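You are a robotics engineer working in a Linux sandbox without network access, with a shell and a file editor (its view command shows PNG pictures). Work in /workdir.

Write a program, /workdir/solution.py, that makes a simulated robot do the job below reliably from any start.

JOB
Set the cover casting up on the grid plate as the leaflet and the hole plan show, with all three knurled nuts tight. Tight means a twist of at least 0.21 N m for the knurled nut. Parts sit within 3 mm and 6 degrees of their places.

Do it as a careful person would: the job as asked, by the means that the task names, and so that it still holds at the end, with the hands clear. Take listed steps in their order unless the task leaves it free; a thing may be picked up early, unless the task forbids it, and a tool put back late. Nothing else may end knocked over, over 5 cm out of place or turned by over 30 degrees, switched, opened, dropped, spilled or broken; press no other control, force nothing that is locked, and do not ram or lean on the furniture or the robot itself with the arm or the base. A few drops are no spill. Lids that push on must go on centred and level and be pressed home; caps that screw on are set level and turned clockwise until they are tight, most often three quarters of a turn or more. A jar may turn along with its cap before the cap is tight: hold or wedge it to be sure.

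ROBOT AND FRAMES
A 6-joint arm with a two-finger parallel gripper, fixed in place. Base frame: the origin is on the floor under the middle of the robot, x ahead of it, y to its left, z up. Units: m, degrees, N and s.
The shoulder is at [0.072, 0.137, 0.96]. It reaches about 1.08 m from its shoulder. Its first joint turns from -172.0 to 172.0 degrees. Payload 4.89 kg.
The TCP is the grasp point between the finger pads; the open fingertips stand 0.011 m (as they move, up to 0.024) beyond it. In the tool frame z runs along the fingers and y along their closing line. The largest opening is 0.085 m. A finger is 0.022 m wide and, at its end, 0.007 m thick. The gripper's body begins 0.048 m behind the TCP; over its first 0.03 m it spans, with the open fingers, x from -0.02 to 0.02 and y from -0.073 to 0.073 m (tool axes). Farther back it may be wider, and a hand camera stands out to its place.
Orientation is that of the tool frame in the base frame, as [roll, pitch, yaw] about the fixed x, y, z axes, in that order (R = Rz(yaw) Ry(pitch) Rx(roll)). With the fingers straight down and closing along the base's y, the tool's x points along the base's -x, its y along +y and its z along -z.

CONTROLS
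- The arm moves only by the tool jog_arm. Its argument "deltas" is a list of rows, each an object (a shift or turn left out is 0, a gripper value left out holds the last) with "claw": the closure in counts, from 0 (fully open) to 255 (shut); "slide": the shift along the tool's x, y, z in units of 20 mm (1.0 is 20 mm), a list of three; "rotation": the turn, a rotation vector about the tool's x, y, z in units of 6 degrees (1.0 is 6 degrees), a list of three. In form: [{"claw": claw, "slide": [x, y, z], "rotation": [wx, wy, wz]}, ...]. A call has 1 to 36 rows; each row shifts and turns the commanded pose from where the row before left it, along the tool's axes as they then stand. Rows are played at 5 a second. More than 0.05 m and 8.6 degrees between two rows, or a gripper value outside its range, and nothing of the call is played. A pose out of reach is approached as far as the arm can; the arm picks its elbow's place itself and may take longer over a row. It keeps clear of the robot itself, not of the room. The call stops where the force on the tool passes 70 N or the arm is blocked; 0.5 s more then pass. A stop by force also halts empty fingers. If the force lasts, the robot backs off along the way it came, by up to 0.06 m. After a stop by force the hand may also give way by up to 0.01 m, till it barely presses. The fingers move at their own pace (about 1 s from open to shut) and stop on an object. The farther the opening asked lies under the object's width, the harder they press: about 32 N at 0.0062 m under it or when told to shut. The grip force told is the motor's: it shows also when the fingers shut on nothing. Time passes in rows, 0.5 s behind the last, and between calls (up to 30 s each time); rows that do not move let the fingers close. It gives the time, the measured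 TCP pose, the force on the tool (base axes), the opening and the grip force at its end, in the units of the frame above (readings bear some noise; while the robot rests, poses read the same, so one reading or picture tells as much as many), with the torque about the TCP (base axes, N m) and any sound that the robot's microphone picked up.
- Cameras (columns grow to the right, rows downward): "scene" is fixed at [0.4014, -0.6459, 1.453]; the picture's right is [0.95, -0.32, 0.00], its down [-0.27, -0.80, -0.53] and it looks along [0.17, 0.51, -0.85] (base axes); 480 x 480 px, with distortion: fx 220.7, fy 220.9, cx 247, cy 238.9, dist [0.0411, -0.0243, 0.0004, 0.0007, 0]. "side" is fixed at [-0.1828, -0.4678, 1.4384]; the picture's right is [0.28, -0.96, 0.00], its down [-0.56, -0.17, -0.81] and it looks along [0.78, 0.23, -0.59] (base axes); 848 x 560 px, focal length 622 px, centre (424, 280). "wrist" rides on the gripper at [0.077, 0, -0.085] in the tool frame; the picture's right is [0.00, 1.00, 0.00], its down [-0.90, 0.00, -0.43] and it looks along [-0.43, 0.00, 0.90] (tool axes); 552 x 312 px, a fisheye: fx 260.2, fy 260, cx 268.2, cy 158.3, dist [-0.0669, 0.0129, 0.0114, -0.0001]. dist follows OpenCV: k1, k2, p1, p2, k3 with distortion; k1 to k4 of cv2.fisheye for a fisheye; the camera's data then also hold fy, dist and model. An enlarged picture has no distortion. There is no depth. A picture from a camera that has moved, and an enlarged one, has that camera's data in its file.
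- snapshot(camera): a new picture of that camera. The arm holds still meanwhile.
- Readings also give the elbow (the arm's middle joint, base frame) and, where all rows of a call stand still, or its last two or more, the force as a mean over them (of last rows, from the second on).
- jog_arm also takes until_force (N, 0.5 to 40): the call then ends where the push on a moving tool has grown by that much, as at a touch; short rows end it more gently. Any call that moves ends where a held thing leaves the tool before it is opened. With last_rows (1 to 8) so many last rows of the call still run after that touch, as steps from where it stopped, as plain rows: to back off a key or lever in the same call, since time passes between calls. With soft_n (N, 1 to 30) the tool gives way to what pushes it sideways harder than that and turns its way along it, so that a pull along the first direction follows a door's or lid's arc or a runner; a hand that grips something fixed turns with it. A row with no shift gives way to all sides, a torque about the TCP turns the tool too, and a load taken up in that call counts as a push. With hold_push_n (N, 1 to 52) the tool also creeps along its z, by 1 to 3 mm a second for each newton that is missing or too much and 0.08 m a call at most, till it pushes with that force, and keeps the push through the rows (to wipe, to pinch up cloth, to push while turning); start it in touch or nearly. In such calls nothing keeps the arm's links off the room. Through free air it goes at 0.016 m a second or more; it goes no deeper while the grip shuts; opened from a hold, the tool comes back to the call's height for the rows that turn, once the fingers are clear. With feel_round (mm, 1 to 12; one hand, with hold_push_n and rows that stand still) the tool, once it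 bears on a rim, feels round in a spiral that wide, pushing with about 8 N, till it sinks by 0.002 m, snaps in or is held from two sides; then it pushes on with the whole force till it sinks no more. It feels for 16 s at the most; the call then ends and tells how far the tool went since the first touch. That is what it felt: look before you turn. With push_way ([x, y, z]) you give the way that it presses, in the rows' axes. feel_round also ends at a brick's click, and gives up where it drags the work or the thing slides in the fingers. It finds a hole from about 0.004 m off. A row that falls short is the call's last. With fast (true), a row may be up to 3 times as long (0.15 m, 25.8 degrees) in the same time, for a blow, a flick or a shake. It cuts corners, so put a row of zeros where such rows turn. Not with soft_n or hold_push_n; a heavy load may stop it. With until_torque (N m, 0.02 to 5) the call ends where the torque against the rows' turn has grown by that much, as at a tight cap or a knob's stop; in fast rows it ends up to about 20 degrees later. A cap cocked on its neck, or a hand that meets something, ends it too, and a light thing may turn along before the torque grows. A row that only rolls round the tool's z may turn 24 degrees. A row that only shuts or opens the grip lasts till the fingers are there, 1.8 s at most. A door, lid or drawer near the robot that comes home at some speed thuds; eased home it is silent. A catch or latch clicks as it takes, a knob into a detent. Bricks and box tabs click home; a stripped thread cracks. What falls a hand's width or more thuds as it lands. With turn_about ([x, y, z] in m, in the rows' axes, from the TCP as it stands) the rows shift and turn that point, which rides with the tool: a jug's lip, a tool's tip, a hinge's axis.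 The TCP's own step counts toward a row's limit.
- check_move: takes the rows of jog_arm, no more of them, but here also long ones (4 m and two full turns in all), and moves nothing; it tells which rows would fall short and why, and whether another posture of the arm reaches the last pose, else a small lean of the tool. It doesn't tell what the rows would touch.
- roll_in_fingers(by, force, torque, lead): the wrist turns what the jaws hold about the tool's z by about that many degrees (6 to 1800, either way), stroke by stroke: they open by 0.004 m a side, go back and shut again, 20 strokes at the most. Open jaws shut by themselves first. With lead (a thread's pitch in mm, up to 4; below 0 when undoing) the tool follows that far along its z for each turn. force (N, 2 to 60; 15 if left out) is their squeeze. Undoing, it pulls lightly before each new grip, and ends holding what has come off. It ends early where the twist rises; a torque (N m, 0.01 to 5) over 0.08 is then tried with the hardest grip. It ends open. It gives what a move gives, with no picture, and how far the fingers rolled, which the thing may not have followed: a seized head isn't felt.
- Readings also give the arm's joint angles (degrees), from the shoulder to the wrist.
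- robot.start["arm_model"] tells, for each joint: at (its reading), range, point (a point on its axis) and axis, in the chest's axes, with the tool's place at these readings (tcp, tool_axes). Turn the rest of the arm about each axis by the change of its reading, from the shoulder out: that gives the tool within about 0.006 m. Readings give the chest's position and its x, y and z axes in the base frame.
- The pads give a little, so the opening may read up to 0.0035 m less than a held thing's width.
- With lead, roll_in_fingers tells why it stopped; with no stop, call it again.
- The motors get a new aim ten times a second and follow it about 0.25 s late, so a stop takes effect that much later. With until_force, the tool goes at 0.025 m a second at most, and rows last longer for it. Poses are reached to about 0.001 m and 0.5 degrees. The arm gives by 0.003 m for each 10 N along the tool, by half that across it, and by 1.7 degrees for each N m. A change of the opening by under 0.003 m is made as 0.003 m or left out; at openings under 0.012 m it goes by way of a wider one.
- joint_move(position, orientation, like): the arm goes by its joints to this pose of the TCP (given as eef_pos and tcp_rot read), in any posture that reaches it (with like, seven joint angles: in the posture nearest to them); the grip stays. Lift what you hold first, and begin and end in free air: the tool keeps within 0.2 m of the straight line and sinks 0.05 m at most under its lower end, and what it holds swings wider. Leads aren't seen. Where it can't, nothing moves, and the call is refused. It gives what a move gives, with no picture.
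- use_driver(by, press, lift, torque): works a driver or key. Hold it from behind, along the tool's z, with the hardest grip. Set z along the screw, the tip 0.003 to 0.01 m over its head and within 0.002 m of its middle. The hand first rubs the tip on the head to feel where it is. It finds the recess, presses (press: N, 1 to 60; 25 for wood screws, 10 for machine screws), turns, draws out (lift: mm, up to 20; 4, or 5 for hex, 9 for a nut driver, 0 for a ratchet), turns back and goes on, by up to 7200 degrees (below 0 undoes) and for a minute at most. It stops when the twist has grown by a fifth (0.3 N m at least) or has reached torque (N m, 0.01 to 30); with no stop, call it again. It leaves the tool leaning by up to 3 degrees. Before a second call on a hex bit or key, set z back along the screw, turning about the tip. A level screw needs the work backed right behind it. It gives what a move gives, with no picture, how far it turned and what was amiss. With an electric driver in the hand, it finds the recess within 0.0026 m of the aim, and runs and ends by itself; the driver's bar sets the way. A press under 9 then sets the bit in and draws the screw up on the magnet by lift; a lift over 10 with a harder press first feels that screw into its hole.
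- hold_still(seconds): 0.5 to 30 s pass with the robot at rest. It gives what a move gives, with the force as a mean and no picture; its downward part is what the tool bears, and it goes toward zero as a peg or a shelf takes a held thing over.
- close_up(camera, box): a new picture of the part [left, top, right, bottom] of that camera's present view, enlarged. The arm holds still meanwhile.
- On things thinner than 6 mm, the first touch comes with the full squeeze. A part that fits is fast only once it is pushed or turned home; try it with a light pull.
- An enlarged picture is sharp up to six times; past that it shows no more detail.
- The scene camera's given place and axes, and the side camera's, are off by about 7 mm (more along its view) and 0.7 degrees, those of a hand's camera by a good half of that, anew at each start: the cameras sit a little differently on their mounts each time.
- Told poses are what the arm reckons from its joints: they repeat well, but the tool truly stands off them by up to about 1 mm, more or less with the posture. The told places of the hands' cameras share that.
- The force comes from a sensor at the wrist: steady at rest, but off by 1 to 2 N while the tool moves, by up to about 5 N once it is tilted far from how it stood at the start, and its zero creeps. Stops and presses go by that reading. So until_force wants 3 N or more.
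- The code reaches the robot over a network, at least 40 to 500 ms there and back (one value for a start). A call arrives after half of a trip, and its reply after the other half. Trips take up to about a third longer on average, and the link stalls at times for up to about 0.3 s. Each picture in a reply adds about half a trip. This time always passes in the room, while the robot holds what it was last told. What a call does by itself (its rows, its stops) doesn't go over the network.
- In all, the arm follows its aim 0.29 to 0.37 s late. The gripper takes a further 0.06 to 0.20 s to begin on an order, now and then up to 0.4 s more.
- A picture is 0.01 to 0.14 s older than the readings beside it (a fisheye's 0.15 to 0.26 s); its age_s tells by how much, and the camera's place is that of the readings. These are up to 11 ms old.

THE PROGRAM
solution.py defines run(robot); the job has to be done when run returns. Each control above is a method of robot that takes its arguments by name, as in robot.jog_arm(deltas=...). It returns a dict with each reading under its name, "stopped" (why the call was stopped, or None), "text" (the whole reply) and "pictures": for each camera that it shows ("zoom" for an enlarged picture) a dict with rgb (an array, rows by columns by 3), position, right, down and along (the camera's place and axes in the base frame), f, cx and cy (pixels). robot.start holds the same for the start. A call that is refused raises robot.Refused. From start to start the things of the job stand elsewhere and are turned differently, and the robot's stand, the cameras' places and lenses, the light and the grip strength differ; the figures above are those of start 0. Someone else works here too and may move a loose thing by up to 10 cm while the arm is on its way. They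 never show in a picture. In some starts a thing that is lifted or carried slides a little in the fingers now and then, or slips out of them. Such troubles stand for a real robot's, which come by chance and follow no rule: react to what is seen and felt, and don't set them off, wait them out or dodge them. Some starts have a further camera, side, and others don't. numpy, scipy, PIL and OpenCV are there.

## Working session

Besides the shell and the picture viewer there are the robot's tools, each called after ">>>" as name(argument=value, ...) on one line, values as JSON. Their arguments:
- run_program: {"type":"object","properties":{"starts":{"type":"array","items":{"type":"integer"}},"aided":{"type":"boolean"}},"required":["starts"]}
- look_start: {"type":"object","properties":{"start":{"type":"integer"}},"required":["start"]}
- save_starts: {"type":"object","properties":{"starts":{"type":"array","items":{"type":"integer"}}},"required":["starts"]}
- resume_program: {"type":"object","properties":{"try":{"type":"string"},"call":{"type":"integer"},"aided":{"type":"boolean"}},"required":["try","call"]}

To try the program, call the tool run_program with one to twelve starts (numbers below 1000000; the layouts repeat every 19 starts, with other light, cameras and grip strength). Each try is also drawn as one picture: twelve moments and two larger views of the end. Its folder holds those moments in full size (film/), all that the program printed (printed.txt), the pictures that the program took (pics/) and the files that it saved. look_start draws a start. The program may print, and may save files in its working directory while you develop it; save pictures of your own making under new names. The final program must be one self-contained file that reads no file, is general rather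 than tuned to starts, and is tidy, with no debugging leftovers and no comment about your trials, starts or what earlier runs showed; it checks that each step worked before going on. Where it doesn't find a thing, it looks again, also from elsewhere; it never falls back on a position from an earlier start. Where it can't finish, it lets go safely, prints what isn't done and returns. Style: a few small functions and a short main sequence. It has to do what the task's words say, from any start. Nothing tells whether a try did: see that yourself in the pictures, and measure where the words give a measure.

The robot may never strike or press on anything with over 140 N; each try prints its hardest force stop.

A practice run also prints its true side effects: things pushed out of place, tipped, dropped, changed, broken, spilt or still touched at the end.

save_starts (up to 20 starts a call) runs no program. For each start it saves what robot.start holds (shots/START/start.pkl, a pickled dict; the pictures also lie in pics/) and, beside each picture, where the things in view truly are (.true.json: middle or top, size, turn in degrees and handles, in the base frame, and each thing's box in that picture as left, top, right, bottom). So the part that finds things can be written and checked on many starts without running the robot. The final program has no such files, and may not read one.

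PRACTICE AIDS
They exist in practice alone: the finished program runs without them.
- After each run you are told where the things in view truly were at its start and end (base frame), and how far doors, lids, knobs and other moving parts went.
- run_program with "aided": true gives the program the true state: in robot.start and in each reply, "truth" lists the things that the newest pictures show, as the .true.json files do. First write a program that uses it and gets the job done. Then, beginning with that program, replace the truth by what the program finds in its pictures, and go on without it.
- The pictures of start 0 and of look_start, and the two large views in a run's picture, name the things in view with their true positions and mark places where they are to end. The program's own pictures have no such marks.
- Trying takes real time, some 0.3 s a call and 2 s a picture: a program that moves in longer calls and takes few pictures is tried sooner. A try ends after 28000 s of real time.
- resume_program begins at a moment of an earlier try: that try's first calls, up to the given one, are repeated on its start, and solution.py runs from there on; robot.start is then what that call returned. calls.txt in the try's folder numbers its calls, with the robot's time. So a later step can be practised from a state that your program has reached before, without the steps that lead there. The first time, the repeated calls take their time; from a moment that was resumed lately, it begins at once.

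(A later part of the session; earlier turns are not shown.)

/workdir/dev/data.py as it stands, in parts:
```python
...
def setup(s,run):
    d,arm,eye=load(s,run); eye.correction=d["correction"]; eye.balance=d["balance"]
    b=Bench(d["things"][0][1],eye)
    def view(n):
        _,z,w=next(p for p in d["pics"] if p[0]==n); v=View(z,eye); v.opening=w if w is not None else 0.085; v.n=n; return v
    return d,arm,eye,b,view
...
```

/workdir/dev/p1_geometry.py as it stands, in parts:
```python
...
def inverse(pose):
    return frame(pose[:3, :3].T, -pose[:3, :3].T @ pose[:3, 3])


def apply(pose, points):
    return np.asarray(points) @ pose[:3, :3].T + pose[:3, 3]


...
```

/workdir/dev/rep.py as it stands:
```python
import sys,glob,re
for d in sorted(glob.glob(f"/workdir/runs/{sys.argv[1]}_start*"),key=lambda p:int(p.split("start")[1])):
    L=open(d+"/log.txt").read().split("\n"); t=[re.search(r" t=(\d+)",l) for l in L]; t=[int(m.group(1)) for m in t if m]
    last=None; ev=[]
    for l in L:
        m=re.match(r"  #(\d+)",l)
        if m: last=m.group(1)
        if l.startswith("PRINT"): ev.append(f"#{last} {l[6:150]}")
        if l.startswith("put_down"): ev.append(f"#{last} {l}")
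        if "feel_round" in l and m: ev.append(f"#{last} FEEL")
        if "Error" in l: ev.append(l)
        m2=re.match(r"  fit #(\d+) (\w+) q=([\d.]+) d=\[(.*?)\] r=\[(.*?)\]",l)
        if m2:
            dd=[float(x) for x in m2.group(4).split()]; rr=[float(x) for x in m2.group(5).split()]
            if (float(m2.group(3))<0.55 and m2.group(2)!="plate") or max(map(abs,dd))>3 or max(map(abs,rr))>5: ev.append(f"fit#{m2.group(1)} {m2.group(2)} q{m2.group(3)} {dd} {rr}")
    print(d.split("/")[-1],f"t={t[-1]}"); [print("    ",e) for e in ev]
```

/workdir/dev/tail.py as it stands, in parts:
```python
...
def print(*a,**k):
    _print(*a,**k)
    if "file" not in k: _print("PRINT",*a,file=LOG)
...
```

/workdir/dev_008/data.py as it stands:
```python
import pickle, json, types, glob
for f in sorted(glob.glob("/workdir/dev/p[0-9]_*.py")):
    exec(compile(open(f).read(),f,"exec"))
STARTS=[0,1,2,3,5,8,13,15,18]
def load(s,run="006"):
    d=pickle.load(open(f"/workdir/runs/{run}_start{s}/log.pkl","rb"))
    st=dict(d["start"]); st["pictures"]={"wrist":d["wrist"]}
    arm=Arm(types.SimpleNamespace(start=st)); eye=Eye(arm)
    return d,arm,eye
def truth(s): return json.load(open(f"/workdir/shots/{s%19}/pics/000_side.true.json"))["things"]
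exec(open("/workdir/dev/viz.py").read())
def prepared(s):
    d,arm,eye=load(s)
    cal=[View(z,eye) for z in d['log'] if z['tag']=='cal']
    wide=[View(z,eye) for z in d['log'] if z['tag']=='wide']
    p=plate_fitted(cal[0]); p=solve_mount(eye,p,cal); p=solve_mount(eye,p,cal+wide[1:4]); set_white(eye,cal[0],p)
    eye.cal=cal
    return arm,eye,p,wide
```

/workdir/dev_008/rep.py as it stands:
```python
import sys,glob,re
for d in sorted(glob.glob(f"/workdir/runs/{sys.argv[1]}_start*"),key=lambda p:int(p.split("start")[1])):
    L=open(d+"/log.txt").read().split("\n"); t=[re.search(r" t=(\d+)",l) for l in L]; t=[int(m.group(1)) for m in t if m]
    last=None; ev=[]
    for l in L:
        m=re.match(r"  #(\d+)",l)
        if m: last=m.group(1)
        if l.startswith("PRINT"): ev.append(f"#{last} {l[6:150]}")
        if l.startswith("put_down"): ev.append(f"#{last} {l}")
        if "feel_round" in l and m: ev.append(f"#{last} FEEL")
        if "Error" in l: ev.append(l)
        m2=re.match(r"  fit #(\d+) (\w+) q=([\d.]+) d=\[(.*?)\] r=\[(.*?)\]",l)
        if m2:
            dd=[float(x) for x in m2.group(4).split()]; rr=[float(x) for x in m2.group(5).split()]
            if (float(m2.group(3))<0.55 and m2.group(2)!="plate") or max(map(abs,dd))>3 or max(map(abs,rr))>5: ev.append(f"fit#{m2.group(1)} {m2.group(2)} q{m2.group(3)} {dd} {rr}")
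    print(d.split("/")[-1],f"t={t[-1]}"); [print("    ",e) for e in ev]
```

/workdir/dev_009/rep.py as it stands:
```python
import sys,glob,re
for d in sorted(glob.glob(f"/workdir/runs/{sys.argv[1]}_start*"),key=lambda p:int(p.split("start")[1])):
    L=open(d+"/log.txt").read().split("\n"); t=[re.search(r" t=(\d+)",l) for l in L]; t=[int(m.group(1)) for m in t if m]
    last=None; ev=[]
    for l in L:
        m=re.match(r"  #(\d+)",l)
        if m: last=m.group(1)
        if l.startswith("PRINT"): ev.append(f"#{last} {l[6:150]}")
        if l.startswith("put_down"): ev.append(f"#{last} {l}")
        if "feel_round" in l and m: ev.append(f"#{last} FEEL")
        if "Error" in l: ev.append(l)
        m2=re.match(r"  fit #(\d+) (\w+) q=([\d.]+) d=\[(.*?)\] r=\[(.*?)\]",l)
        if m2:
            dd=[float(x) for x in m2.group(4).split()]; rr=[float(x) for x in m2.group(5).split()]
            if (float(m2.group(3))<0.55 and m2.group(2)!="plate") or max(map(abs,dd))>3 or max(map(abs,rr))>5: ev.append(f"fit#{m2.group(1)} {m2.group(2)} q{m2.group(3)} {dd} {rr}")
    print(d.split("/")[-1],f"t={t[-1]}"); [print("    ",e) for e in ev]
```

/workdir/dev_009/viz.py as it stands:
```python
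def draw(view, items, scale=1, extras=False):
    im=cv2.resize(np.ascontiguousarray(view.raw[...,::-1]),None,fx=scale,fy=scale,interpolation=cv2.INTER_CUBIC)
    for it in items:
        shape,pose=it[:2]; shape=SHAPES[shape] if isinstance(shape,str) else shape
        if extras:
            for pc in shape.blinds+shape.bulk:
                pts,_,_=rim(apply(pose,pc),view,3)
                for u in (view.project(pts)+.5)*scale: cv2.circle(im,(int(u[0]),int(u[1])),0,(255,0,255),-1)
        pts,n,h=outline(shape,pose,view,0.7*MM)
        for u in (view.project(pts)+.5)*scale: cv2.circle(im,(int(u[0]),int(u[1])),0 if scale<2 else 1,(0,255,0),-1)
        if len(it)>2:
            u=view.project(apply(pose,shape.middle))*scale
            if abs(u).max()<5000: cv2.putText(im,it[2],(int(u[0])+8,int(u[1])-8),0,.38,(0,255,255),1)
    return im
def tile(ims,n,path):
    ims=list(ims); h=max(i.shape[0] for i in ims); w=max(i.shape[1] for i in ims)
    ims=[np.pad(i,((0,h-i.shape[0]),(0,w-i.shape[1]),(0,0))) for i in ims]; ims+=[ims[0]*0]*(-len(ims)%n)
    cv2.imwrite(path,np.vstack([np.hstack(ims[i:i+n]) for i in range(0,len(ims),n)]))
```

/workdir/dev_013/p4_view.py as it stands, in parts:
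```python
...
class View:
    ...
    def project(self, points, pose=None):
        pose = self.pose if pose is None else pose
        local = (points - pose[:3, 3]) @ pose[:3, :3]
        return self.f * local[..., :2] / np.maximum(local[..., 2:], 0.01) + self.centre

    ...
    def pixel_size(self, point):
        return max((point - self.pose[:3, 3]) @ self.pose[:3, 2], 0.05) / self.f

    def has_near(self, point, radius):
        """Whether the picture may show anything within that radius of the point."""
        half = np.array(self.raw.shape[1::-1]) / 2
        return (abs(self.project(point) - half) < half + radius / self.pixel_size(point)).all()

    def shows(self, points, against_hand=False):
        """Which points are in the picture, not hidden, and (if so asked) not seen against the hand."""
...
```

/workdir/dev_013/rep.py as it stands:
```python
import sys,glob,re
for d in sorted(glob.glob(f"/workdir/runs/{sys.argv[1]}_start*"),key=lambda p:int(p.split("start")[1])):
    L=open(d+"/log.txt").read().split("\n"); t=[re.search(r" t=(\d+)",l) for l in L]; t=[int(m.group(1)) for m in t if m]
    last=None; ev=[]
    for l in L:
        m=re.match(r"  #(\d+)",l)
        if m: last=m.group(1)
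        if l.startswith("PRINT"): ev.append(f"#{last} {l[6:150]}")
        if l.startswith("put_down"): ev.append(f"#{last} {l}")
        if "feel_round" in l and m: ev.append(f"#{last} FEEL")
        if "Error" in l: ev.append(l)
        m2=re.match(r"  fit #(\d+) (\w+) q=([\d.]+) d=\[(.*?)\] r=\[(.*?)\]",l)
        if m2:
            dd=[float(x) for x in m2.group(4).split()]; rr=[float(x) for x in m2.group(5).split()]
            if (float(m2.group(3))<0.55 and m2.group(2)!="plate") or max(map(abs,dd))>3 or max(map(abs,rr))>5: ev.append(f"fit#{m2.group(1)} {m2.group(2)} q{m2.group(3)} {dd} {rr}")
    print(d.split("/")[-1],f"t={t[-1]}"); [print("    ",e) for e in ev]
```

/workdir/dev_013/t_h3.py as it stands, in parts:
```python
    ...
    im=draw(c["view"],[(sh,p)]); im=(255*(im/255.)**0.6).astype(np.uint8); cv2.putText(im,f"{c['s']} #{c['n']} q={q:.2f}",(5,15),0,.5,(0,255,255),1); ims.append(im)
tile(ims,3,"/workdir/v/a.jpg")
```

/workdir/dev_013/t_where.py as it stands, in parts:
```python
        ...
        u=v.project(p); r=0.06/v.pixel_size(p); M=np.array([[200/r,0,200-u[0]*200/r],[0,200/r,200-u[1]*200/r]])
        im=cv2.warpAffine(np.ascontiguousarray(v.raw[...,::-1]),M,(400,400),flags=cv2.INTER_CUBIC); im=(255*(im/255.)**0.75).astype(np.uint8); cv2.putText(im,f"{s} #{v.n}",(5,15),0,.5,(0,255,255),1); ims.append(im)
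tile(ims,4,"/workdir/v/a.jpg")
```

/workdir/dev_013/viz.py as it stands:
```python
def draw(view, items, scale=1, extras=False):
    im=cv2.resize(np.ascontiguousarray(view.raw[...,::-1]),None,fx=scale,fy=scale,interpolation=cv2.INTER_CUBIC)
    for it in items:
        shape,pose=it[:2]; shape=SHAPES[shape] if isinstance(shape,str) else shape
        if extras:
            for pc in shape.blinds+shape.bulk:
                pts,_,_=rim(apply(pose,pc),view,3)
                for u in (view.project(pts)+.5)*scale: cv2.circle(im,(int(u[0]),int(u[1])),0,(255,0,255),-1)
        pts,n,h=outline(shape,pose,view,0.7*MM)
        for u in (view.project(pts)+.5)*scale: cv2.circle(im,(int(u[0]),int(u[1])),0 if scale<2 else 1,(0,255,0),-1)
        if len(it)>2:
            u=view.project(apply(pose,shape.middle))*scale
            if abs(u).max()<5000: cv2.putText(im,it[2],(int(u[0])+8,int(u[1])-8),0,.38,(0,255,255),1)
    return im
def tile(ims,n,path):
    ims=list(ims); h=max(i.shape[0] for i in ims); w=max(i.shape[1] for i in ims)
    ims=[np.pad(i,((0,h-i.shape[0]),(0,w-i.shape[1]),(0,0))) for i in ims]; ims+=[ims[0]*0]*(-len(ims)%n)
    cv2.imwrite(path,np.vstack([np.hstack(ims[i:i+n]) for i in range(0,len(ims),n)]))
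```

```bash
cd /workdir/dev; python3 rep.py 018 | cut -c1-150 | grep -v "TEST DROP\|was found"; grep -v "^  match" ../runs/018_start6/log.txt | sed -e 's/T=\[[^]]*\]//' -e 's/sheet.*holder//' | cut -c1-330 | sed -n 14,75p
```

```text
018_start1 t=1074
     #76 put_down at [199.  80.   6.]
     #139 put_down at [210.  90.   5.]
     #152 dowel for E2: stopped in row 6: the held thing left the tool; the commanded pose is now the measured one
     #169 put_down at [210.  90.   8.]
     fit#184 dowel q0.80 [1.7, -0.3, 1.9] [0.0, 6.7, 0.0]
     #187 FEEL
     #217 heel for A1: stopped in row 13: the held thing left the tool; the commanded pose is now the measured one
     #234 put_down at [210. 100.   5.]
     #261 put_down at [210. 100.   5.]
     #346 Stopped: the heel could not be set at D5. Not done: heel at D5, casting at D2, clamp at B1, clamp at F1, clamp at D4, washer at B1, washer a
018_start3 t=1477
     #60 put_down at [-136.  170.    5.]
     #87 dowel for C3: it slipped from the fingers
     fit#413 ball q0.30 [0.7, 3.7, 5.4] [0.3, 1.8, 0.0]
     #412 ball for G5: the ball is not in the fingers as it was
     #414 put_down at [220.  60.  17.]
     #445 The casting is set up and its three nuts are tight.
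018_start4 t=1617
     fit#73 button q0.72 [-1.2, 0.7, 0.1] [2.2, 5.8, -0.4]
     fit#80 button q0.86 [0.2, 1.4, -0.3] [-0.2, -6.0, -0.0]
     #127 put_down at [350.  40.   9.]
     fit#142 dowel q0.76 [1.6, 0.8, 1.8] [-0.0, 6.1, -0.0]
     #145 FEEL
     #455 The casting is set up and its three nuts are tight.
018_start6 t=456
     #32 button for C1: stopped in row 5: the held thing left the tool; the commanded pose is now the measured one
     #66 put_down at [-77. 161.  20.]
     #71 button for E1: there is no room to grip the button
     #82 button for E1: there is no room to grip the button
     #92 button for E1: there is no room to grip the button
     #104 button for E1: there is no room to grip the button
     #114 button for E1: there is no room to grip the button
     #126 button for E1: there is no room to grip the button
     #136 button for E1: there is no room to grip the button
     #136 Stopped: the button could not be set at E1. Not done: button at E1, button at D3, dowel at C3, dowel at E2, heel at A1, heel at G1, heel at 
018_start7 t=1556
     #27 button for C1: it slipped from the fingers
     fit#71 button q0.85 [-0.5, 0.4, -0.1] [1.5, 5.1, 0.8]
     #210 put_down at [ 210. -110.    2.]
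     fit#218 heel q0.93 [-5.4, -6.2, -0.2] [-3.5, 2.5, 0.3]
     fit#341 washer q0.84 [-1.0, -0.5, -0.1] [10.1, -2.5, 1.2]
     fit#344 washer q0.92 [0.7, 0.5, 0.1] [-8.3, 3.4, 0.2]
     #348 put_down at [ -0. 169.   6.]
     fit#356 washer q0.77 [-4.6, 1.6, -0.0] [-0.2, -0.3, -0.1]
     #360 put_down at [ -13. -167.    2.]
     #444 The casting is set up and its three nuts are tight.
018_start8 t=1667
     #28 button for C1: stopped in row 7: the held thing left the tool; the commanded pose is now the measured one
     #97 put_down at [210. -69.   7.]
     #124 dowel for C3: it slipped from the fingers
     #176 put_down at [230. -69.   8.]
     #208 put_down at [226. -70.   5.]
     fit#273 heel q0.92 [2.0, -1.2, 10.8] [-0.6, 0.6, -0.0]
     #276 FEEL
     #378 washer for B1: stopped in row 20: the held thing left the tool; the commanded pose is now the measured one
     #559 Stopped: the nut could not be set at D4. Not done: nut at D4, ball at G5
018_start10 t=1491
     fit#94 button q0.96 [0.6, -0.2, -0.0] [-4.4, -8.8, 3.0]
     fit#97 button q0.87 [-0.0, 0.2, -0.1] [5.1, 3.2, 0.8]
     #101 put_down at [210.  50.   5.]
     #102 put_down at [210.  50.   5.]
     #103 put_down at [210.  50.   5.]
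     #178 FEEL
     #414 The casting is set up and its three nuts are tight.
018_start11 t=1716
     #76 put_down at [207. -99.  26.]
     #88 put_down at [-191.  130.    6.]
     fit#96 button q0.23 [7.7, 4.0, -0.0] [-5.5, -4.1, -0.9]
     fit#111 button q0.48 [0.0, 0.2, 0.1] [0.0, -0.0, 0.0]
     fit#178 heel q1.00 [-0.4, -0.4, -0.2] [5.7, -6.6, 2.7]
     #182 put_down at [210. -76.   6.]
     fit#190 heel q0.99 [3.3, -0.5, -0.1] [1.0, -1.7, -1.0]
     #195 heel for G1: stopped in row 6: the held thing left the tool; the commanded pose is now the measured one
     #227 put_down at [-80. 156.   5.]
     #308 FEEL
     #449 put_down at [214. -34.   3.]
     #504 The casting is set up and its three nuts are tight.
018_start13 t=1526
     fit#51 button q0.53 [0.3, -0.2, -0.0] [-0.0, -0.0, 0.0]
     #141 FEEL
     #151 put_down at [ -7. 174.   5.]
     fit#159 heel q0.93 [0.9, 3.1, -0.1] [-1.4, 0.3, -0.5]
     #183 put_down at [ -5. 179.   5.]
     #403 put_down at [ -1. 167.   6.]
     #439 The casting is set up and its three nuts are tight.
018_start14 t=1444
     #147 FEEL
     #369 The casting is set up and its three nuts are tight.
018_start15 t=907
     #130 put_down at [-180.  160.    8.]
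     fit#139 heel q0.97 [-0.1, 3.1, -0.0] [-0.6, 0.0, -0.5]
     #149 FEEL
     fit#162 casting q0.85 [-1.1, 0.5, 3.8] [0.0, -0.7, -0.1]
     #215 clamp for D4: there is no room to grip the clamp
     fit#229 clamp q0.38 [-4.0, 1.7, 0.0] [0.0, -0.0, 0.8]
     fit#231 clamp q0.08 [10.3, -15.5, -0.2] [-0.0, 0.0, -27.5]
     fit#233 clamp q0.00 [0.0, 0.0, 0.0] [0.0, 0.0, 0.0]
     fit#236 clamp q0.39 [-7.2, 6.9, -0.0] [-0.0, -0.0, 0.1]
     fit#238 clamp q0.05 [3.8, -4.5, 0.0] [0.0, -0.0, 2.7]
     fit#241 clamp q0.32 [-5.1, 3.8, -0.0] [-0.0, 0.0, 0.0]
     fit#244 clamp q0.44 [1.0, 1.0, -0.0] [-0.0, 0.0, -0.1]
     fit#248 clamp q0.17 [3.1, -4.8, 0.0] [0.0, -0.0, 0.9]
     #247 clamp for D4: there is no room to grip the clamp
     fit#263 clamp q0.35 [2.9, -5.5, 0.0] [0.0, -0.0, 0.3]
     #262 clamp for D4: the clamp is not where it was
     fit#276 clamp q0.30 [-8.7, 6.4, -0.1] [0.0, -0.0, 0.8]
     #275 clamp for D4: the clamp is not where it was
     fit#291 clamp q0.35 [-5.1, 2.6, -0.0] [-0.0, 0.0, 0.1]
     fit#294 clamp q0.09 [4.0, 1.0, 0.1] [0.0, 0.0, 1.0]
     #293 clamp for D4: the clamp is not where it was
     fit#307 clamp q0.37 [-3.7, 1.4, -0.0] [0.0, 0.0, 1.0]
     fit#309 clamp q0.08 [12.2, -17.3, -0.1] [-0.0, 0.0, -32.2]
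     fit#311 clamp q0.00 [0.0, 0.0, 0.0] [0.0, 0.0, 0.0]
     fit#314 clamp q0.39 [-6.8, 6.2, -0.0] [-0.0, -0.0, 0.1]
     fit#316 clamp q0.25 [-2.4, 11.0, 0.1] [0.0, -0.0, -10.4]
     fit#319 clamp q0.33 [-5.1, 4.3, -0.0] [-0.0, 0.0, -0.0]
     fit#321 clamp q0.29 [-16.3, 7.5, -0.0] [-0.0, 0.0, -11.4]
     #320 clamp for D4: the clamp is not where it was
     #320 Stopped: the clamp could not be set at D4. Not done: clamp at D4, washer at B1, washer at F1, washer at D4, nut at B1, nut at F1, nut at D4,
018_start17 t=1222
     #127 FEEL
     #328 The casting is set up and its three nuts are tight.
install ======== ('button', 'C1', -12, 0)
pick button at [ -58. -133.   -6.] cost 1.6 lean 0/0
  #25 t=73 jog_arm rows=15  pos=[0.7306, -0.2229, 0.8604] F=[-0.3, 0.2, 0.3]  w=0.0276 g=0.1 stop=None
  #26 t=74 jog_arm rows=3  pos=[0.73, -0.2209, 0.8497] F=[0.0, 0.0, 0.9]  w=0.0276 g=0.2 stop=None
  fit #27 button q=0.74 d=[0.1 0.1 0.1] r=[0. 0. 0.]
  rivals [(0, 0.74), (1, 0.46), (1, 0.47), (2, 0.45)]
  #28 t=76 jog_arm rows=3  pos=[0.7296, -0.2223, 0.8242] F=[-0.1, 0.5, 0.5]  w=0.0276 g=0.1 stop=None
  #29 t=80 jog_arm rows=14 {'until_force': 5} pos=[0.7308, -0.221, 0.7807] F=[-0.2, 0.0, 0.5]  w=0.0276 g=0.1 stop=None
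  #30 t=81 jog_arm rows=1  pos=[0.7308, -0.221, 0.7809] F=[-0.2, 0.0, 1.0]  w=0.0196 g=22.8 stop=None
  #31 t=83 jog_arm rows=6  pos=[0.7304, -0.2208, 0.8106] F=[0.0, -0.2, -1.2]  w=0.0196 g=22.8 stop=None
line_up to [-40. -80. -12.]
  #32 t=84 jog_arm rows=11  pos=[0.7354, -0.231, 0.8758] F=[-0.8, 0.4, 0.0]  w=0.0 g=18.4 stop=stopped in row 5: the held thing left the tool; the commanded pose is now the measured one
  TROUBLE in line_up : stopped in row 5: the held thing left the tool; the commanded pose is now the measured one
PRINT button for C1: stopped in row 5: the held thing left the tool; the commanded pose is now the measured one
free_hand 
  #33 t=88 jog_arm rows=10  pos=[0.8908, -0.0414, 1.0524] F=[-0.5, 0.1, -0.5]  w=0.0852 g=0.0 stop=None
  #35 t=91 jog_arm rows=6  pos=[0.8829, -0.1563, 1.0524] F=[0.0, 0.9, 0.1]  w=0.0852 g=0.1 stop=None
  #37 t=93 jog_arm rows=7  pos=[0.8322, -0.2879, 1.0533] F=[0.1, 0.3, -0.1]  w=0.0852 g=0.0 stop=None
  #39 t=95 jog_arm rows=7  pos=[0.7147, -0.4069, 1.0529] F=[0.4, 0.3, -0.3]  w=0.0852 g=0.1 stop=None
  #41 t=98 jog_arm rows=7  pos=[0.5957, -0.5252, 1.0531] F=[-0.1, 0.2, 0.1]  w=0.0852 g=0.1 stop=None
  #43 t=100 jog_arm rows=7  pos=[0.4769, -0.6447, 1.0539] F=[0.3, 0.7, 0.1]  w=0.0852 g=0.0 stop=None
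stock: [ 345. -100.] casting[244.  85.] washer[ 345. -150.] washer[345. -50.] washer[ 345. -100.] clamp[480. -53.] clamp[ 173. -197.] clamp[451.  71.] dowel[-207.  170.] dowel[-284.   93.] nut[ 479. -149.] nut[ 415. -113.] nut[221. -97.] heel[-239. -170.] heel[-181. -120.] heel[-355. -178.] ball[  78. -183.] button[-434.   18.] 
pick button at [-434.   18.   -5.] cost 3.2 lean 35/35
  #45 t=137 jog_arm rows=23  pos=[1.0872, -0.0614, 0.86] F=[-2.0, 0.2, -3.6]  w=0.0272 g=0.0 stop=None
  #46 t=138 jog_arm rows=3  pos=[1.0864, -0.0629, 0.8505] F=[-1.7, 0.3, -3.4]  w=0.0272 g=0.0 stop=None
  fit #47 button q=0.88 d=[ 0.5  0.6 -0.2] r=[-0.  0. -0.]
  rivals [(0, 0.88), (1, 0.38), (1, 0.41), (2, 0.27)]
  #48 t=140 jog_arm rows=3  pos=[1.087, -0.0614, 0.8266] F=[-2.1, 0.3, -3.3]  w=0.0272 g=0.1 stop=None
  #49 t=143 jog_arm rows=14 {'until_force': 5} pos=[1.0868, -0.0627, 0.7801] F=[-1.8, 0.4, -3.2]  w=0.0272 g=0.0 stop=None
  #50 t=145 jog_arm rows=1  pos=[1.0868, -0.0627, 0.7803] F=[-2.0, 0.2, -3.0]  w=0.02 g=23.0 stop=None
  #51 t=147 jog_arm rows=6  pos=[1.0868, -0.0626, 0.81] F=[-2.1, 0.2, -4.8]  w=0.02 g=22.9 stop=None
line_up to [-40. -80. -12.]
  #52 t=152 jog_arm rows=21  pos=[0.7414, -0.2596, 0.8768] F=[-1.0, -0.1, -4.4]  w=0.02 g=22.6 stop=None
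  #53 t=153 jog_arm rows=4  pos=[0.7433, -0.2601, 0.8248] F=[-1.3, -0.2, -4.0]  w=0.02 g=22.7 stop=None
  fit #54 button q=0.85 d=[-0.2  1.3 -0. ] r=[-0.2 -0.   0. ]
  fit #54 plate q=0.96 d=[0.4 0.2 0.2] r=[ 0.  -0.  -0.1]
seat home [ 0.7424 -0.2608  0.7906]
  #55 t=155 jog_arm rows=3  pos=[0.7425, -0.2614, 0.8059] F=[-1.1, -0.7, -4.3]  w=0.02 g=22.5 stop=None
  #56 t=159 jog_arm rows=14 {'until_force': 8} pos=[0.7419, -0.2608, 0.7905] F=[-1.8, 0.0, 0.2]  w=0.02 g=23.1 stop=None
  #57 t=160 jog_arm rows=1  pos=[0.7419, -0.2608, 0.7905] F=[-1.1, -0.4, -3.7]  w=0.028 g=0.1 stop=None
  #58 t=162 jog_arm rows=6  pos=[0.7422, -0.2609, 0.8388] F=[-1.5, -0.1, -4.5]  w=0.028 g=0.0 stop=None
is_home 
  fit #59 button q=0.89 d=[ 0.1  0.1 -0.1] r=[ 0. -0. -0.]
install ======== ('button', 'E1', -12, 0)
pick ball at [  78. -183.    4.] cost 1.3 lean 24/24
  #60 t=170 jog_arm rows=7  pos=[0.5915, -0.2757, 0.8609] F=[-0.6, 0.2, -2.6]  w=0.0248 g=0.1 stop=None
  #61 t=171 jog_arm rows=3  pos=[0.5906, -0.276, 0.8515] F=[-0.8, -0.3, -2.4]  w=0.0248 g=0.0 stop=None
  fit #62 ball q=1.00 d=[-0.  -0.3  0.2] r=[0. 0. 0.]
  rivals [(0, 1.0), (1, 0.37), (1, 0.37)]
  #63 t=173 jog_arm rows=3  pos=[0.5897, -0.2765, 0.827] F=[-1.2, 0.1, -2.3]  w=0.0248 g=0.0 stop=None
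  #64 t=176 jog_arm rows=14 {'until_force': 5} pos=[0.5901, -0.2767, 0.7827] F=[-0.8, -0.2, -2.5]  w=0.0248 g=0.2 stop=None
  #65 t=178 jog_arm rows=1  pos=[0.5901, -0.2767, 0.7828] F=[-0.8, -0.2, -1.8]  w=0.0176 g=23.0 stop=None
  #66 t=180 jog_arm rows=6  pos=[0.59, -0.2766, 0.8127] F=[-1.0, 0.0, -3.7]  w=0.0176 g=22.6 stop=None
put_down at [-77. 161.  20.]
  #67 t=185 jog_arm rows=21  pos=[0.9515, -0.4147, 0.8791] F=[-1.1, 0.1, -3.6]  w=0.0176 g=23.0 stop=None
  #68 t=186 jog_arm rows=4  pos=[0.9514, -0.4155, 0.8021] F=[-1.3, 0.4, -2.9]  w=0.0176 g=22.9 stop=None
  #69 t=190 jog_arm rows=18 {'until_force': 4} pos=[0.9519, -0.4158, 0.7827] F=[-1.0, -0.1, -2.2]  w=0.0176 g=23.0 stop=stopped in row 17: the force on the tool changed by as much as was asked; the commanded pose now lies on the row's line, as far along as the tool got
  #70 t=191 jog_arm rows=1  pos=[0.9519, -0.4158, 0.7827] F=[-1.3, 0.1, -2.4]  w=0.0268 g=0.0 stop=None
  #71 t=193 jog_arm rows=7  pos=[0.9518, -0.4156, 0.8579] F=[-1.4, 0.3, -2.9]  w=0.0268 g=0.2 stop=None
PRINT button for E1: there is no room to grip the button
free_hand 
  #72 t=198 jog_arm rows=13  pos=[0.8901, -0.041, 1.0508] F=[-0.4, 0.1, 0.0]  w=0.0848 g=0.0 stop=None
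```

```bash
cd /workdir/dev; grep "^stock" ../runs/018_start6/log.txt | sed 's/.*ball/ball/' ; grep "^stock" ../runs/018_start15/log.txt | sed 's/.*holder//' | cut -c1-260; cat > /tmp/w.py <<'E'
import sys
exec(open("data.py").read())
ims=[]
for run,s,p,k in eval(sys.argv[1]):
    d,arm,eye,b,view=setup(s,run); p=np.array(p); print(np.round(apply(inverse(b.plate),p)*1000))
    vs=[view(x[0]) for x in d["pics"][-k:]]; vs=[v for v in vs if v.has_near(p,-0.01)]
    vs.sort(key=lambda v:v.pixel_size(p)+(0 if v.shows(p[None]).all() else 1))
    for v in (vs[:1]+vs[len(vs)//3:][:1]+vs[2*len(vs)//3:][:1]+vs[-1:]):
        u=v.project(p); r=0.07/v.pixel_size(p); M=np.array([[200/r,0,200-u[0]*200/r],[0,200/r,200-u[1]*200/r]])
        im=cv2.warpAffine(np.ascontiguousarray(v.raw[...,::-1]),M,(400,400),flags=cv2.INTER_CUBIC); im=(255*(im/255.)**0.75).astype(np.uint8); cv2.putText(im,f"{s} #{v.n}",(5,15),0,.5,(0,255,255),1); ims.append(im)
tile(ims,4,"/workdir/v/a.jpg")
E
python3 /tmp/w.py '[("018",6,(0.677,-0.293,0.75),22),("018",15,(0.571,-0.319,0.751),30)]'
```

```text
ball[  78. -183.] button[-434.   18.] button[   4. -124.] button[ -58. -133.]
ball[  78. -183.] button[-434.   18.] button[  11. -121.]L button[  48. -116.]L
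ball[-81. 171.] button[  11. -121.]L button[  48. -116.]L
ball[-81. 171.] button[  11. -120.]L button[  48. -116.]L
ball[-81. 171.] button[  11. -121.]L button[  48. -116.]L
ball[-81. 171.] button[  11. -121.]L button[  48. -116.]L
ball[-81. 171.] button[  11. -121.]L button[  48. -116.]L
ball[-81. 171.] button[  11. -121.]L button[  48. -116.]L
[ 345. -100.] casting[283.  56.] washer[ 345. -150.] washer[345. -50.] washer[ 345. -100.] clamp[ 251. -147.] clamp[ 443. -122.] clamp[  45. -179.] dowel[-186.   -1.] dowel[-405.  104.] nut[394.  -7.] nut[421.  96.] nut[190. -88.] heel[-180. -102.]L heel[ -56.
[ 345. -100.] washer[ 345. -150.] washer[345. -50.] washer[ 345. -100.] clamp[  22. -126.]RIGHT nut[394.  -7.] nut[421.  96.] nut[189. -88.] ball[-310.  130.]
[ 345. -100.] washer[ 345. -150.] washer[345. -50.] washer[ 345. -100.] clamp[609. 234.] nut[393.  -7.] nut[190. -88.] nut[421.  97.] ball[-311.  130.]
[ 345. -100.] washer[345. -50.] washer[ 345. -150.] washer[ 345. -100.] clamp[609.  48.] nut[394.  -7.] nut[421.  97.] nut[189. -87.] ball[-311.  130.]
[ 345. -100.] washer[ 345. -150.] washer[345. -50.] washer[ 345. -100.] clamp[610. 201.] nut[394.  -7.] nut[190. -88.] nut[421.  96.] ball[-311.  130.]
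[ 345. -100.] washer[ 345. -150.] washer[345. -50.] washer[ 345. -100.] clamp[609.  76.] nut[394.  -7.] nut[421.  96.] nut[189. -88.] ball[-311.  130.]
[ 345. -100.] washer[ 345. -150.] washer[345. -50.] washer[ 345. -100.] clamp[609. 235.] nut[189. -88.] nut[393.  -7.] nut[421.  96.] ball[-311.  130.]
[  30. -120.  -13.]
[  23. -126.  -11.]
```

View /workdir/v/a.jpg

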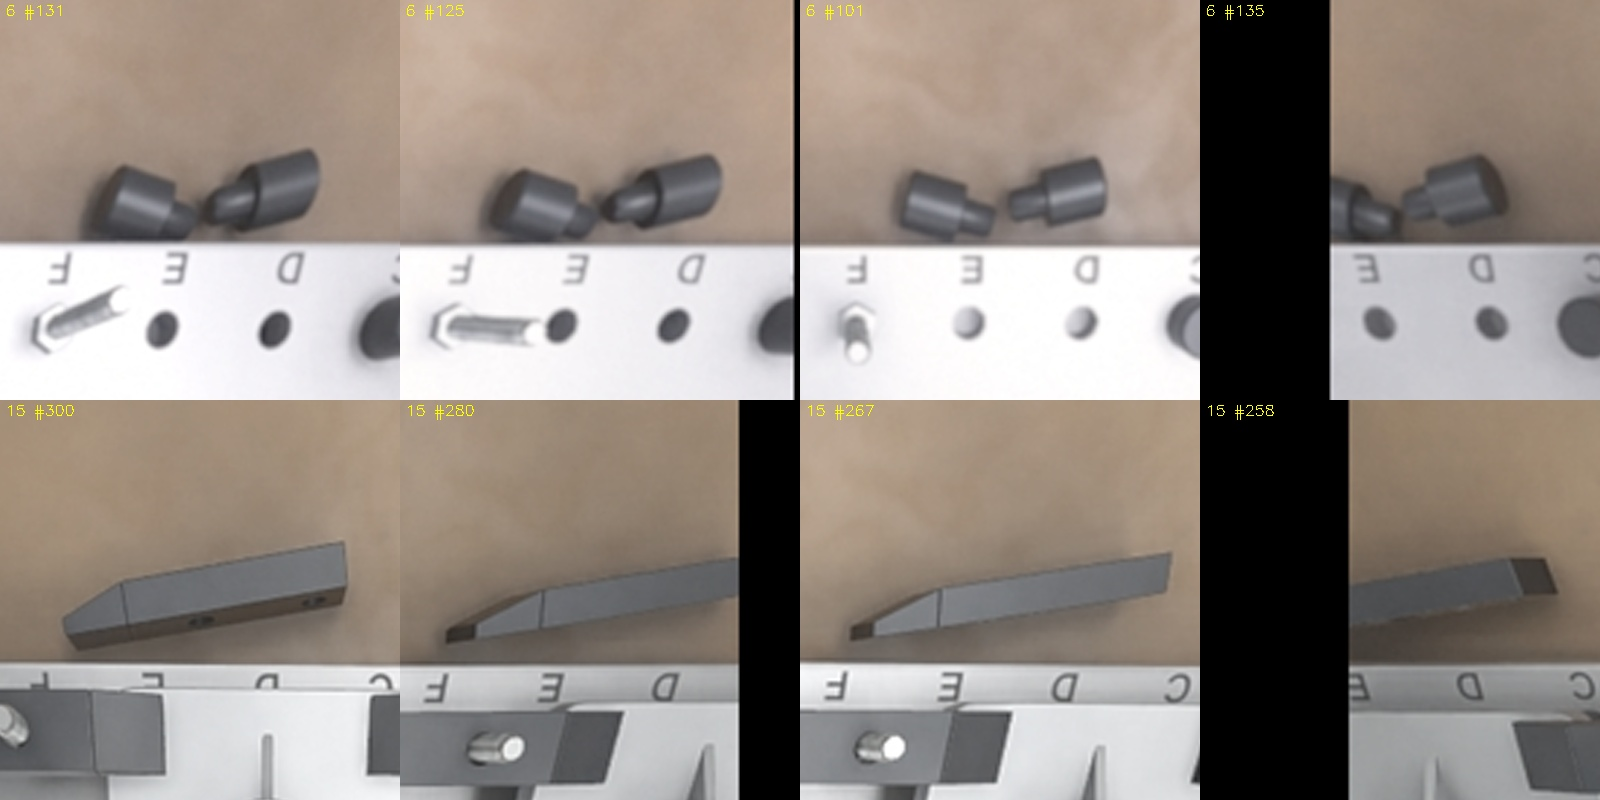

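```bash
cd /workdir/runs; for s in 1 4 8 10 11 13 14 15 17; do echo "== $s"; python3 - <<E
import re
L=open("018_start$s/log.txt").read().split("\n")
for i,l in enumerate(L):
    if "feel_round" in l and l.startswith("  #"):
        pk=[x for x in L[:i] if x.startswith("pick")][-1]; lu=max(j for j in range(i) if L[j].startswith("line_up"))
        print("  ",pk,"|",L[lu]); [print("      ",x.strip()) for x in L[lu:i] if x.startswith("  fit")]
        print("      ",re.search(r"first touch: (\[.*?\])",L[i+1]).group(1),L[i+1].split("stopped")[-1][:60])
E
done; grep -v "^  match" 018_start10/log.txt | sed -e 's/T=\[[^]]*\]//' | grep -A28 "fit #94" | cut -c1-170
```

```text
== 1
   pick dowel at [210.  80. -13.] cost 6.5 lean 35/55 | line_up to [ 40. -40. -12.]
       fit #184 dowel q=0.80 d=[ 1.7 -0.3  1.9] r=[0.  6.7 0. ]
       fit #184 plate q=1.00 d=[0.5 0.  0.3] r=[0. 0. 0.]
       [-0.0003, 0.0029, -0.0122]  in row 5: it sank and bears again, or is held from two side
== 4
   pick dowel at [350.  40. -13.] cost 6.6 lean 35/55 | line_up to [ 40. -40. -12.]
       fit #142 dowel q=0.76 d=[1.6 0.8 1.8] r=[-0.   6.1 -0. ]
       fit #142 plate q=1.00 d=[ 0.4 -0.3  0. ] r=[ 0. -0. -0.]
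       [-0.0002, 0.0033, -0.0125]  in row 5: it sank and bears again, or is held from two side
== 8
   pick heel at [ -92. -133.    2.] cost 0.5 lean 0/0 | line_up to [120. -80. -12.]
       fit #273 heel q=0.92 d=[ 2.  -1.2 10.8] r=[-0.6  0.6 -0. ]
       fit #273 plate q=1.00 d=[ 0.4 -0.  -0. ] r=[ 0. -0.  0.]
       [-0.0023, -0.0018, -0.0121]  in row 5: it sank and bears again, or is held from two side
== 10
   pick heel at [-123. -134.    2.] cost 0.4 lean 0/0 | line_up to [-120.  -80.  -12.]
       fit #175 heel q=0.84 d=[0.1 0.5 0. ] r=[ 0.8  1.3 -0. ]
       fit #175 plate q=1.00 d=[ 0.1 -0.5 -0. ] r=[-0. -0.  0.]
       [-0.0022, -0.0004, 0.0002]  in row 5: it sank and bears again, or is held from two side
== 11
   pick clamp at [ 121. -184.  -16.] cost 3.3 lean 0/0 | line_up to [ 80. -80.  30.]
       fit #305 clamp q=0.93 d=[0.5 1.4 0.7] r=[ 0.   0.6 -0.1]
       fit #305 plate q=1.00 d=[-0.  0.  0.] r=[-0. -0.  0.]
       [-0.0011, -0.0003, -0.0289]  in row 5: it sank and bears again, or is held from two side
== 13
   pick heel at [-204.  -45.    2.] cost 0.9 lean 0/0 | line_up to [120. -80. -12.]
       fit #138 heel q=0.94 d=[1.2 0.8 0.3] r=[0.8 1.8 0. ]
       fit #138 plate q=1.00 d=[ 0.1 -0.2 -0.1] r=[ 0. -0.  0.]
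       [-0.0016, 0.0, 0.0002]  in row 5: it sank and bears again, or is held from two side
== 14
   pick heel at [-174.  104.    2.] cost 0.6 lean 0/0 | line_up to [120. -80. -12.]
       fit #144 heel q=0.92 d=[0.7 1.2 0.2] r=[0.1 2.9 0. ]
       fit #144 plate q=1.00 d=[ 0.1 -0.2 -0.1] r=[ 0. -0. -0.]
       [-0.0003, 0.0011, -0.0116]  in row 5: it sank and bears again, or is held from two side
== 15
   pick heel at [-180.  160.  -13.] cost 5.0 lean 35/55 | line_up to [ -0.  80. -12.]
       fit #146 heel q=0.82 d=[1.2 0.3 1.6] r=[ 0.1 -1.1  0. ]
       fit #146 plate q=1.00 d=[0.1 0.6 0. ] r=[ 0.  0. -0.]
       [-0.0012, -0.0031, -0.011]  in row 5: it sank and bears again, or is held from two side
== 17
   pick heel at [-132. -148.    2.] cost 0.5 lean 0/0 | line_up to [120. -80. -12.]
       fit #124 heel q=0.82 d=[ 0.2 -0.5 -0.5] r=[ 0.   3.2 -0. ]
       fit #124 plate q=1.00 d=[-0.1 -0.4 -0. ] r=[ 0. -0. -0.]
       [0.0003, 0.0003, -0.0102]  in row 5: it sank and bears again, or is held from two side
  fit #94 button q=0.96 d=[ 0.6 -0.2 -0. ] r=[-4.4 -8.8  3. ]
  rivals [(0, 0.28), (1, 0.96), (1, 0.93), (2, 0.42)]
pick button at [-210.  199.  -12.] cost 4.9 lean 9/0
  #95 t=276 jog_arm rows=4  pos=[0.9261, -0.3469, 0.8621] F=[-0.8, -0.8, 0.2]  w=0.0393 g=0.1 stop=None
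  #96 t=277 jog_arm rows=3  pos=[0.9259, -0.3471, 0.8372] F=[-0.8, -1.5, 0.0]  w=0.0393 g=0.1 stop=None
  fit #97 button q=0.87 d=[-0.   0.2 -0.1] r=[5.1 3.2 0.8]
  rivals [(0, 0.35), (1, 0.87), (1, 0.85), (2, 0.4)]
  #98 t=279 jog_arm rows=3  pos=[0.9269, -0.3484, 0.812] F=[-0.4, -0.1, -0.3]  w=0.0393 g=0.0 stop=None
  #99 t=283 jog_arm rows=14 {'until_force': 5} pos=[0.9262, -0.348, 0.767] F=[-0.6, -0.9, 0.2]  w=0.0393 g=0.1 stop=None
  #100 t=284 jog_arm rows=1  pos=[0.9262, -0.348, 0.7673] F=[-0.5, -0.9, 0.7]  w=0.0323 g=36.8 stop=None
  #101 t=286 jog_arm rows=6  pos=[0.9265, -0.3481, 0.7973] F=[-0.3, -0.2, -0.9]  w=0.0323 g=36.8 stop=None
put_down at [210.  50.   5.]
  TROUBLE in put_down : no clear way was found
PRINT button for D3: no clear way was found
free_hand 
  #102 t=288 jog_arm rows=6  pos=[0.9262, -0.3479, 0.832] F=[-0.6, -0.2, -1.2]  w=0.0323 g=37.1 stop=None
put_down at [210.  50.   5.]
  TROUBLE in put_down : no clear way was found
  TROUBLE in free_hand : no clear way was found
PRINT button for D3: no clear way was found
free_hand 
  #103 t=291 jog_arm rows=6  pos=[0.9247, -0.3472, 0.8668] F=[-0.4, -0.1, -0.8]  w=0.0323 g=37.2 stop=None
put_down at [210.  50.   5.]
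  #104 t=297 jog_arm rows=27  pos=[0.5263, -0.5388, 0.865] F=[-0.6, -0.4, -0.7]  w=0.0323 g=36.7 stop=None
  #105 t=299 jog_arm rows=4  pos=[0.5251, -0.5397, 0.7875] F=[-0.5, 0.0, -0.1]  w=0.0323 g=36.2 stop=None
  #106 t=303 jog_arm rows=19 {'until_force': 4} pos=[0.5253, -0.5399, 0.7677] F=[-0.2, 0.3, 0.6]  w=0.0323 g=36.9 stop=stopped in row 17: the force on the tool changed by
  #107 t=304 jog_arm rows=1  pos=[0.5253, -0.5399, 0.7677] F=[-0.1, 0.3, 0.3]  w=0.0413 g=0.0 stop=None
  #108 t=306 jog_arm rows=7  pos=[0.5249, -0.5395, 0.8429] F=[-0.7, 0.4, -0.6]  w=0.0413 g=0.1 stop=None
  #109 t=310 jog_arm rows=15  pos=[0.2997, -0.6118, 1.0517] F=[0.0, -0.3, -0.1]  w=0.0851 g=0.1 stop=None
```

```bash
cd /workdir/dev; wc -l p*.py; ls; cat build.py
```

```text
   84 p1_geometry.py
  139 p2_shapes.py
  128 p3_arm.py
  129 p4_view.py
  137 p5_fit.py
   90 p6_plate.py
  261 p7_bench.py
  172 p8_grips.py
  239 p9_job.py
 1379 total
__pycache__
base0.py
build.py
cal0.npy
cal0.py
data.py
dims.py
p1_geometry.py
p2_shapes.py
p3_arm.py
p4_view.py
p5_fit.py
p6_plate.py
p7_bench.py
p8_grips.py
p9_job.py
rect.py
rep.py
t_8.py
t_dims2.py
t_dims3.py
t_dims4.py
t_flip.py
t_fp.py
t_g.py
t_h2.py
t_h3.py
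t_hand.py
t_inhand.py
t_mc.py
t_plan.py
t_s2.py
t_survey.py
t_weak.py
t_where.py
tail.py
viz.py
x_drop.py
x_go.py
x_resume.py
x_t.py
x_tight.py
import glob,sys
s="".join(open(f).read() for f in sorted(glob.glob("/workdir/dev/p[0-9]*_*.py")))
if sys.argv[1]!="final": s+=open("/workdir/dev/tail.py").read()
for extra in sys.argv[2:]: s+=open(extra).read()
compile(s,"solution.py","exec"); open("/workdir/solution.py","w").write(s); print(len(s.splitlines()),"lines")
```

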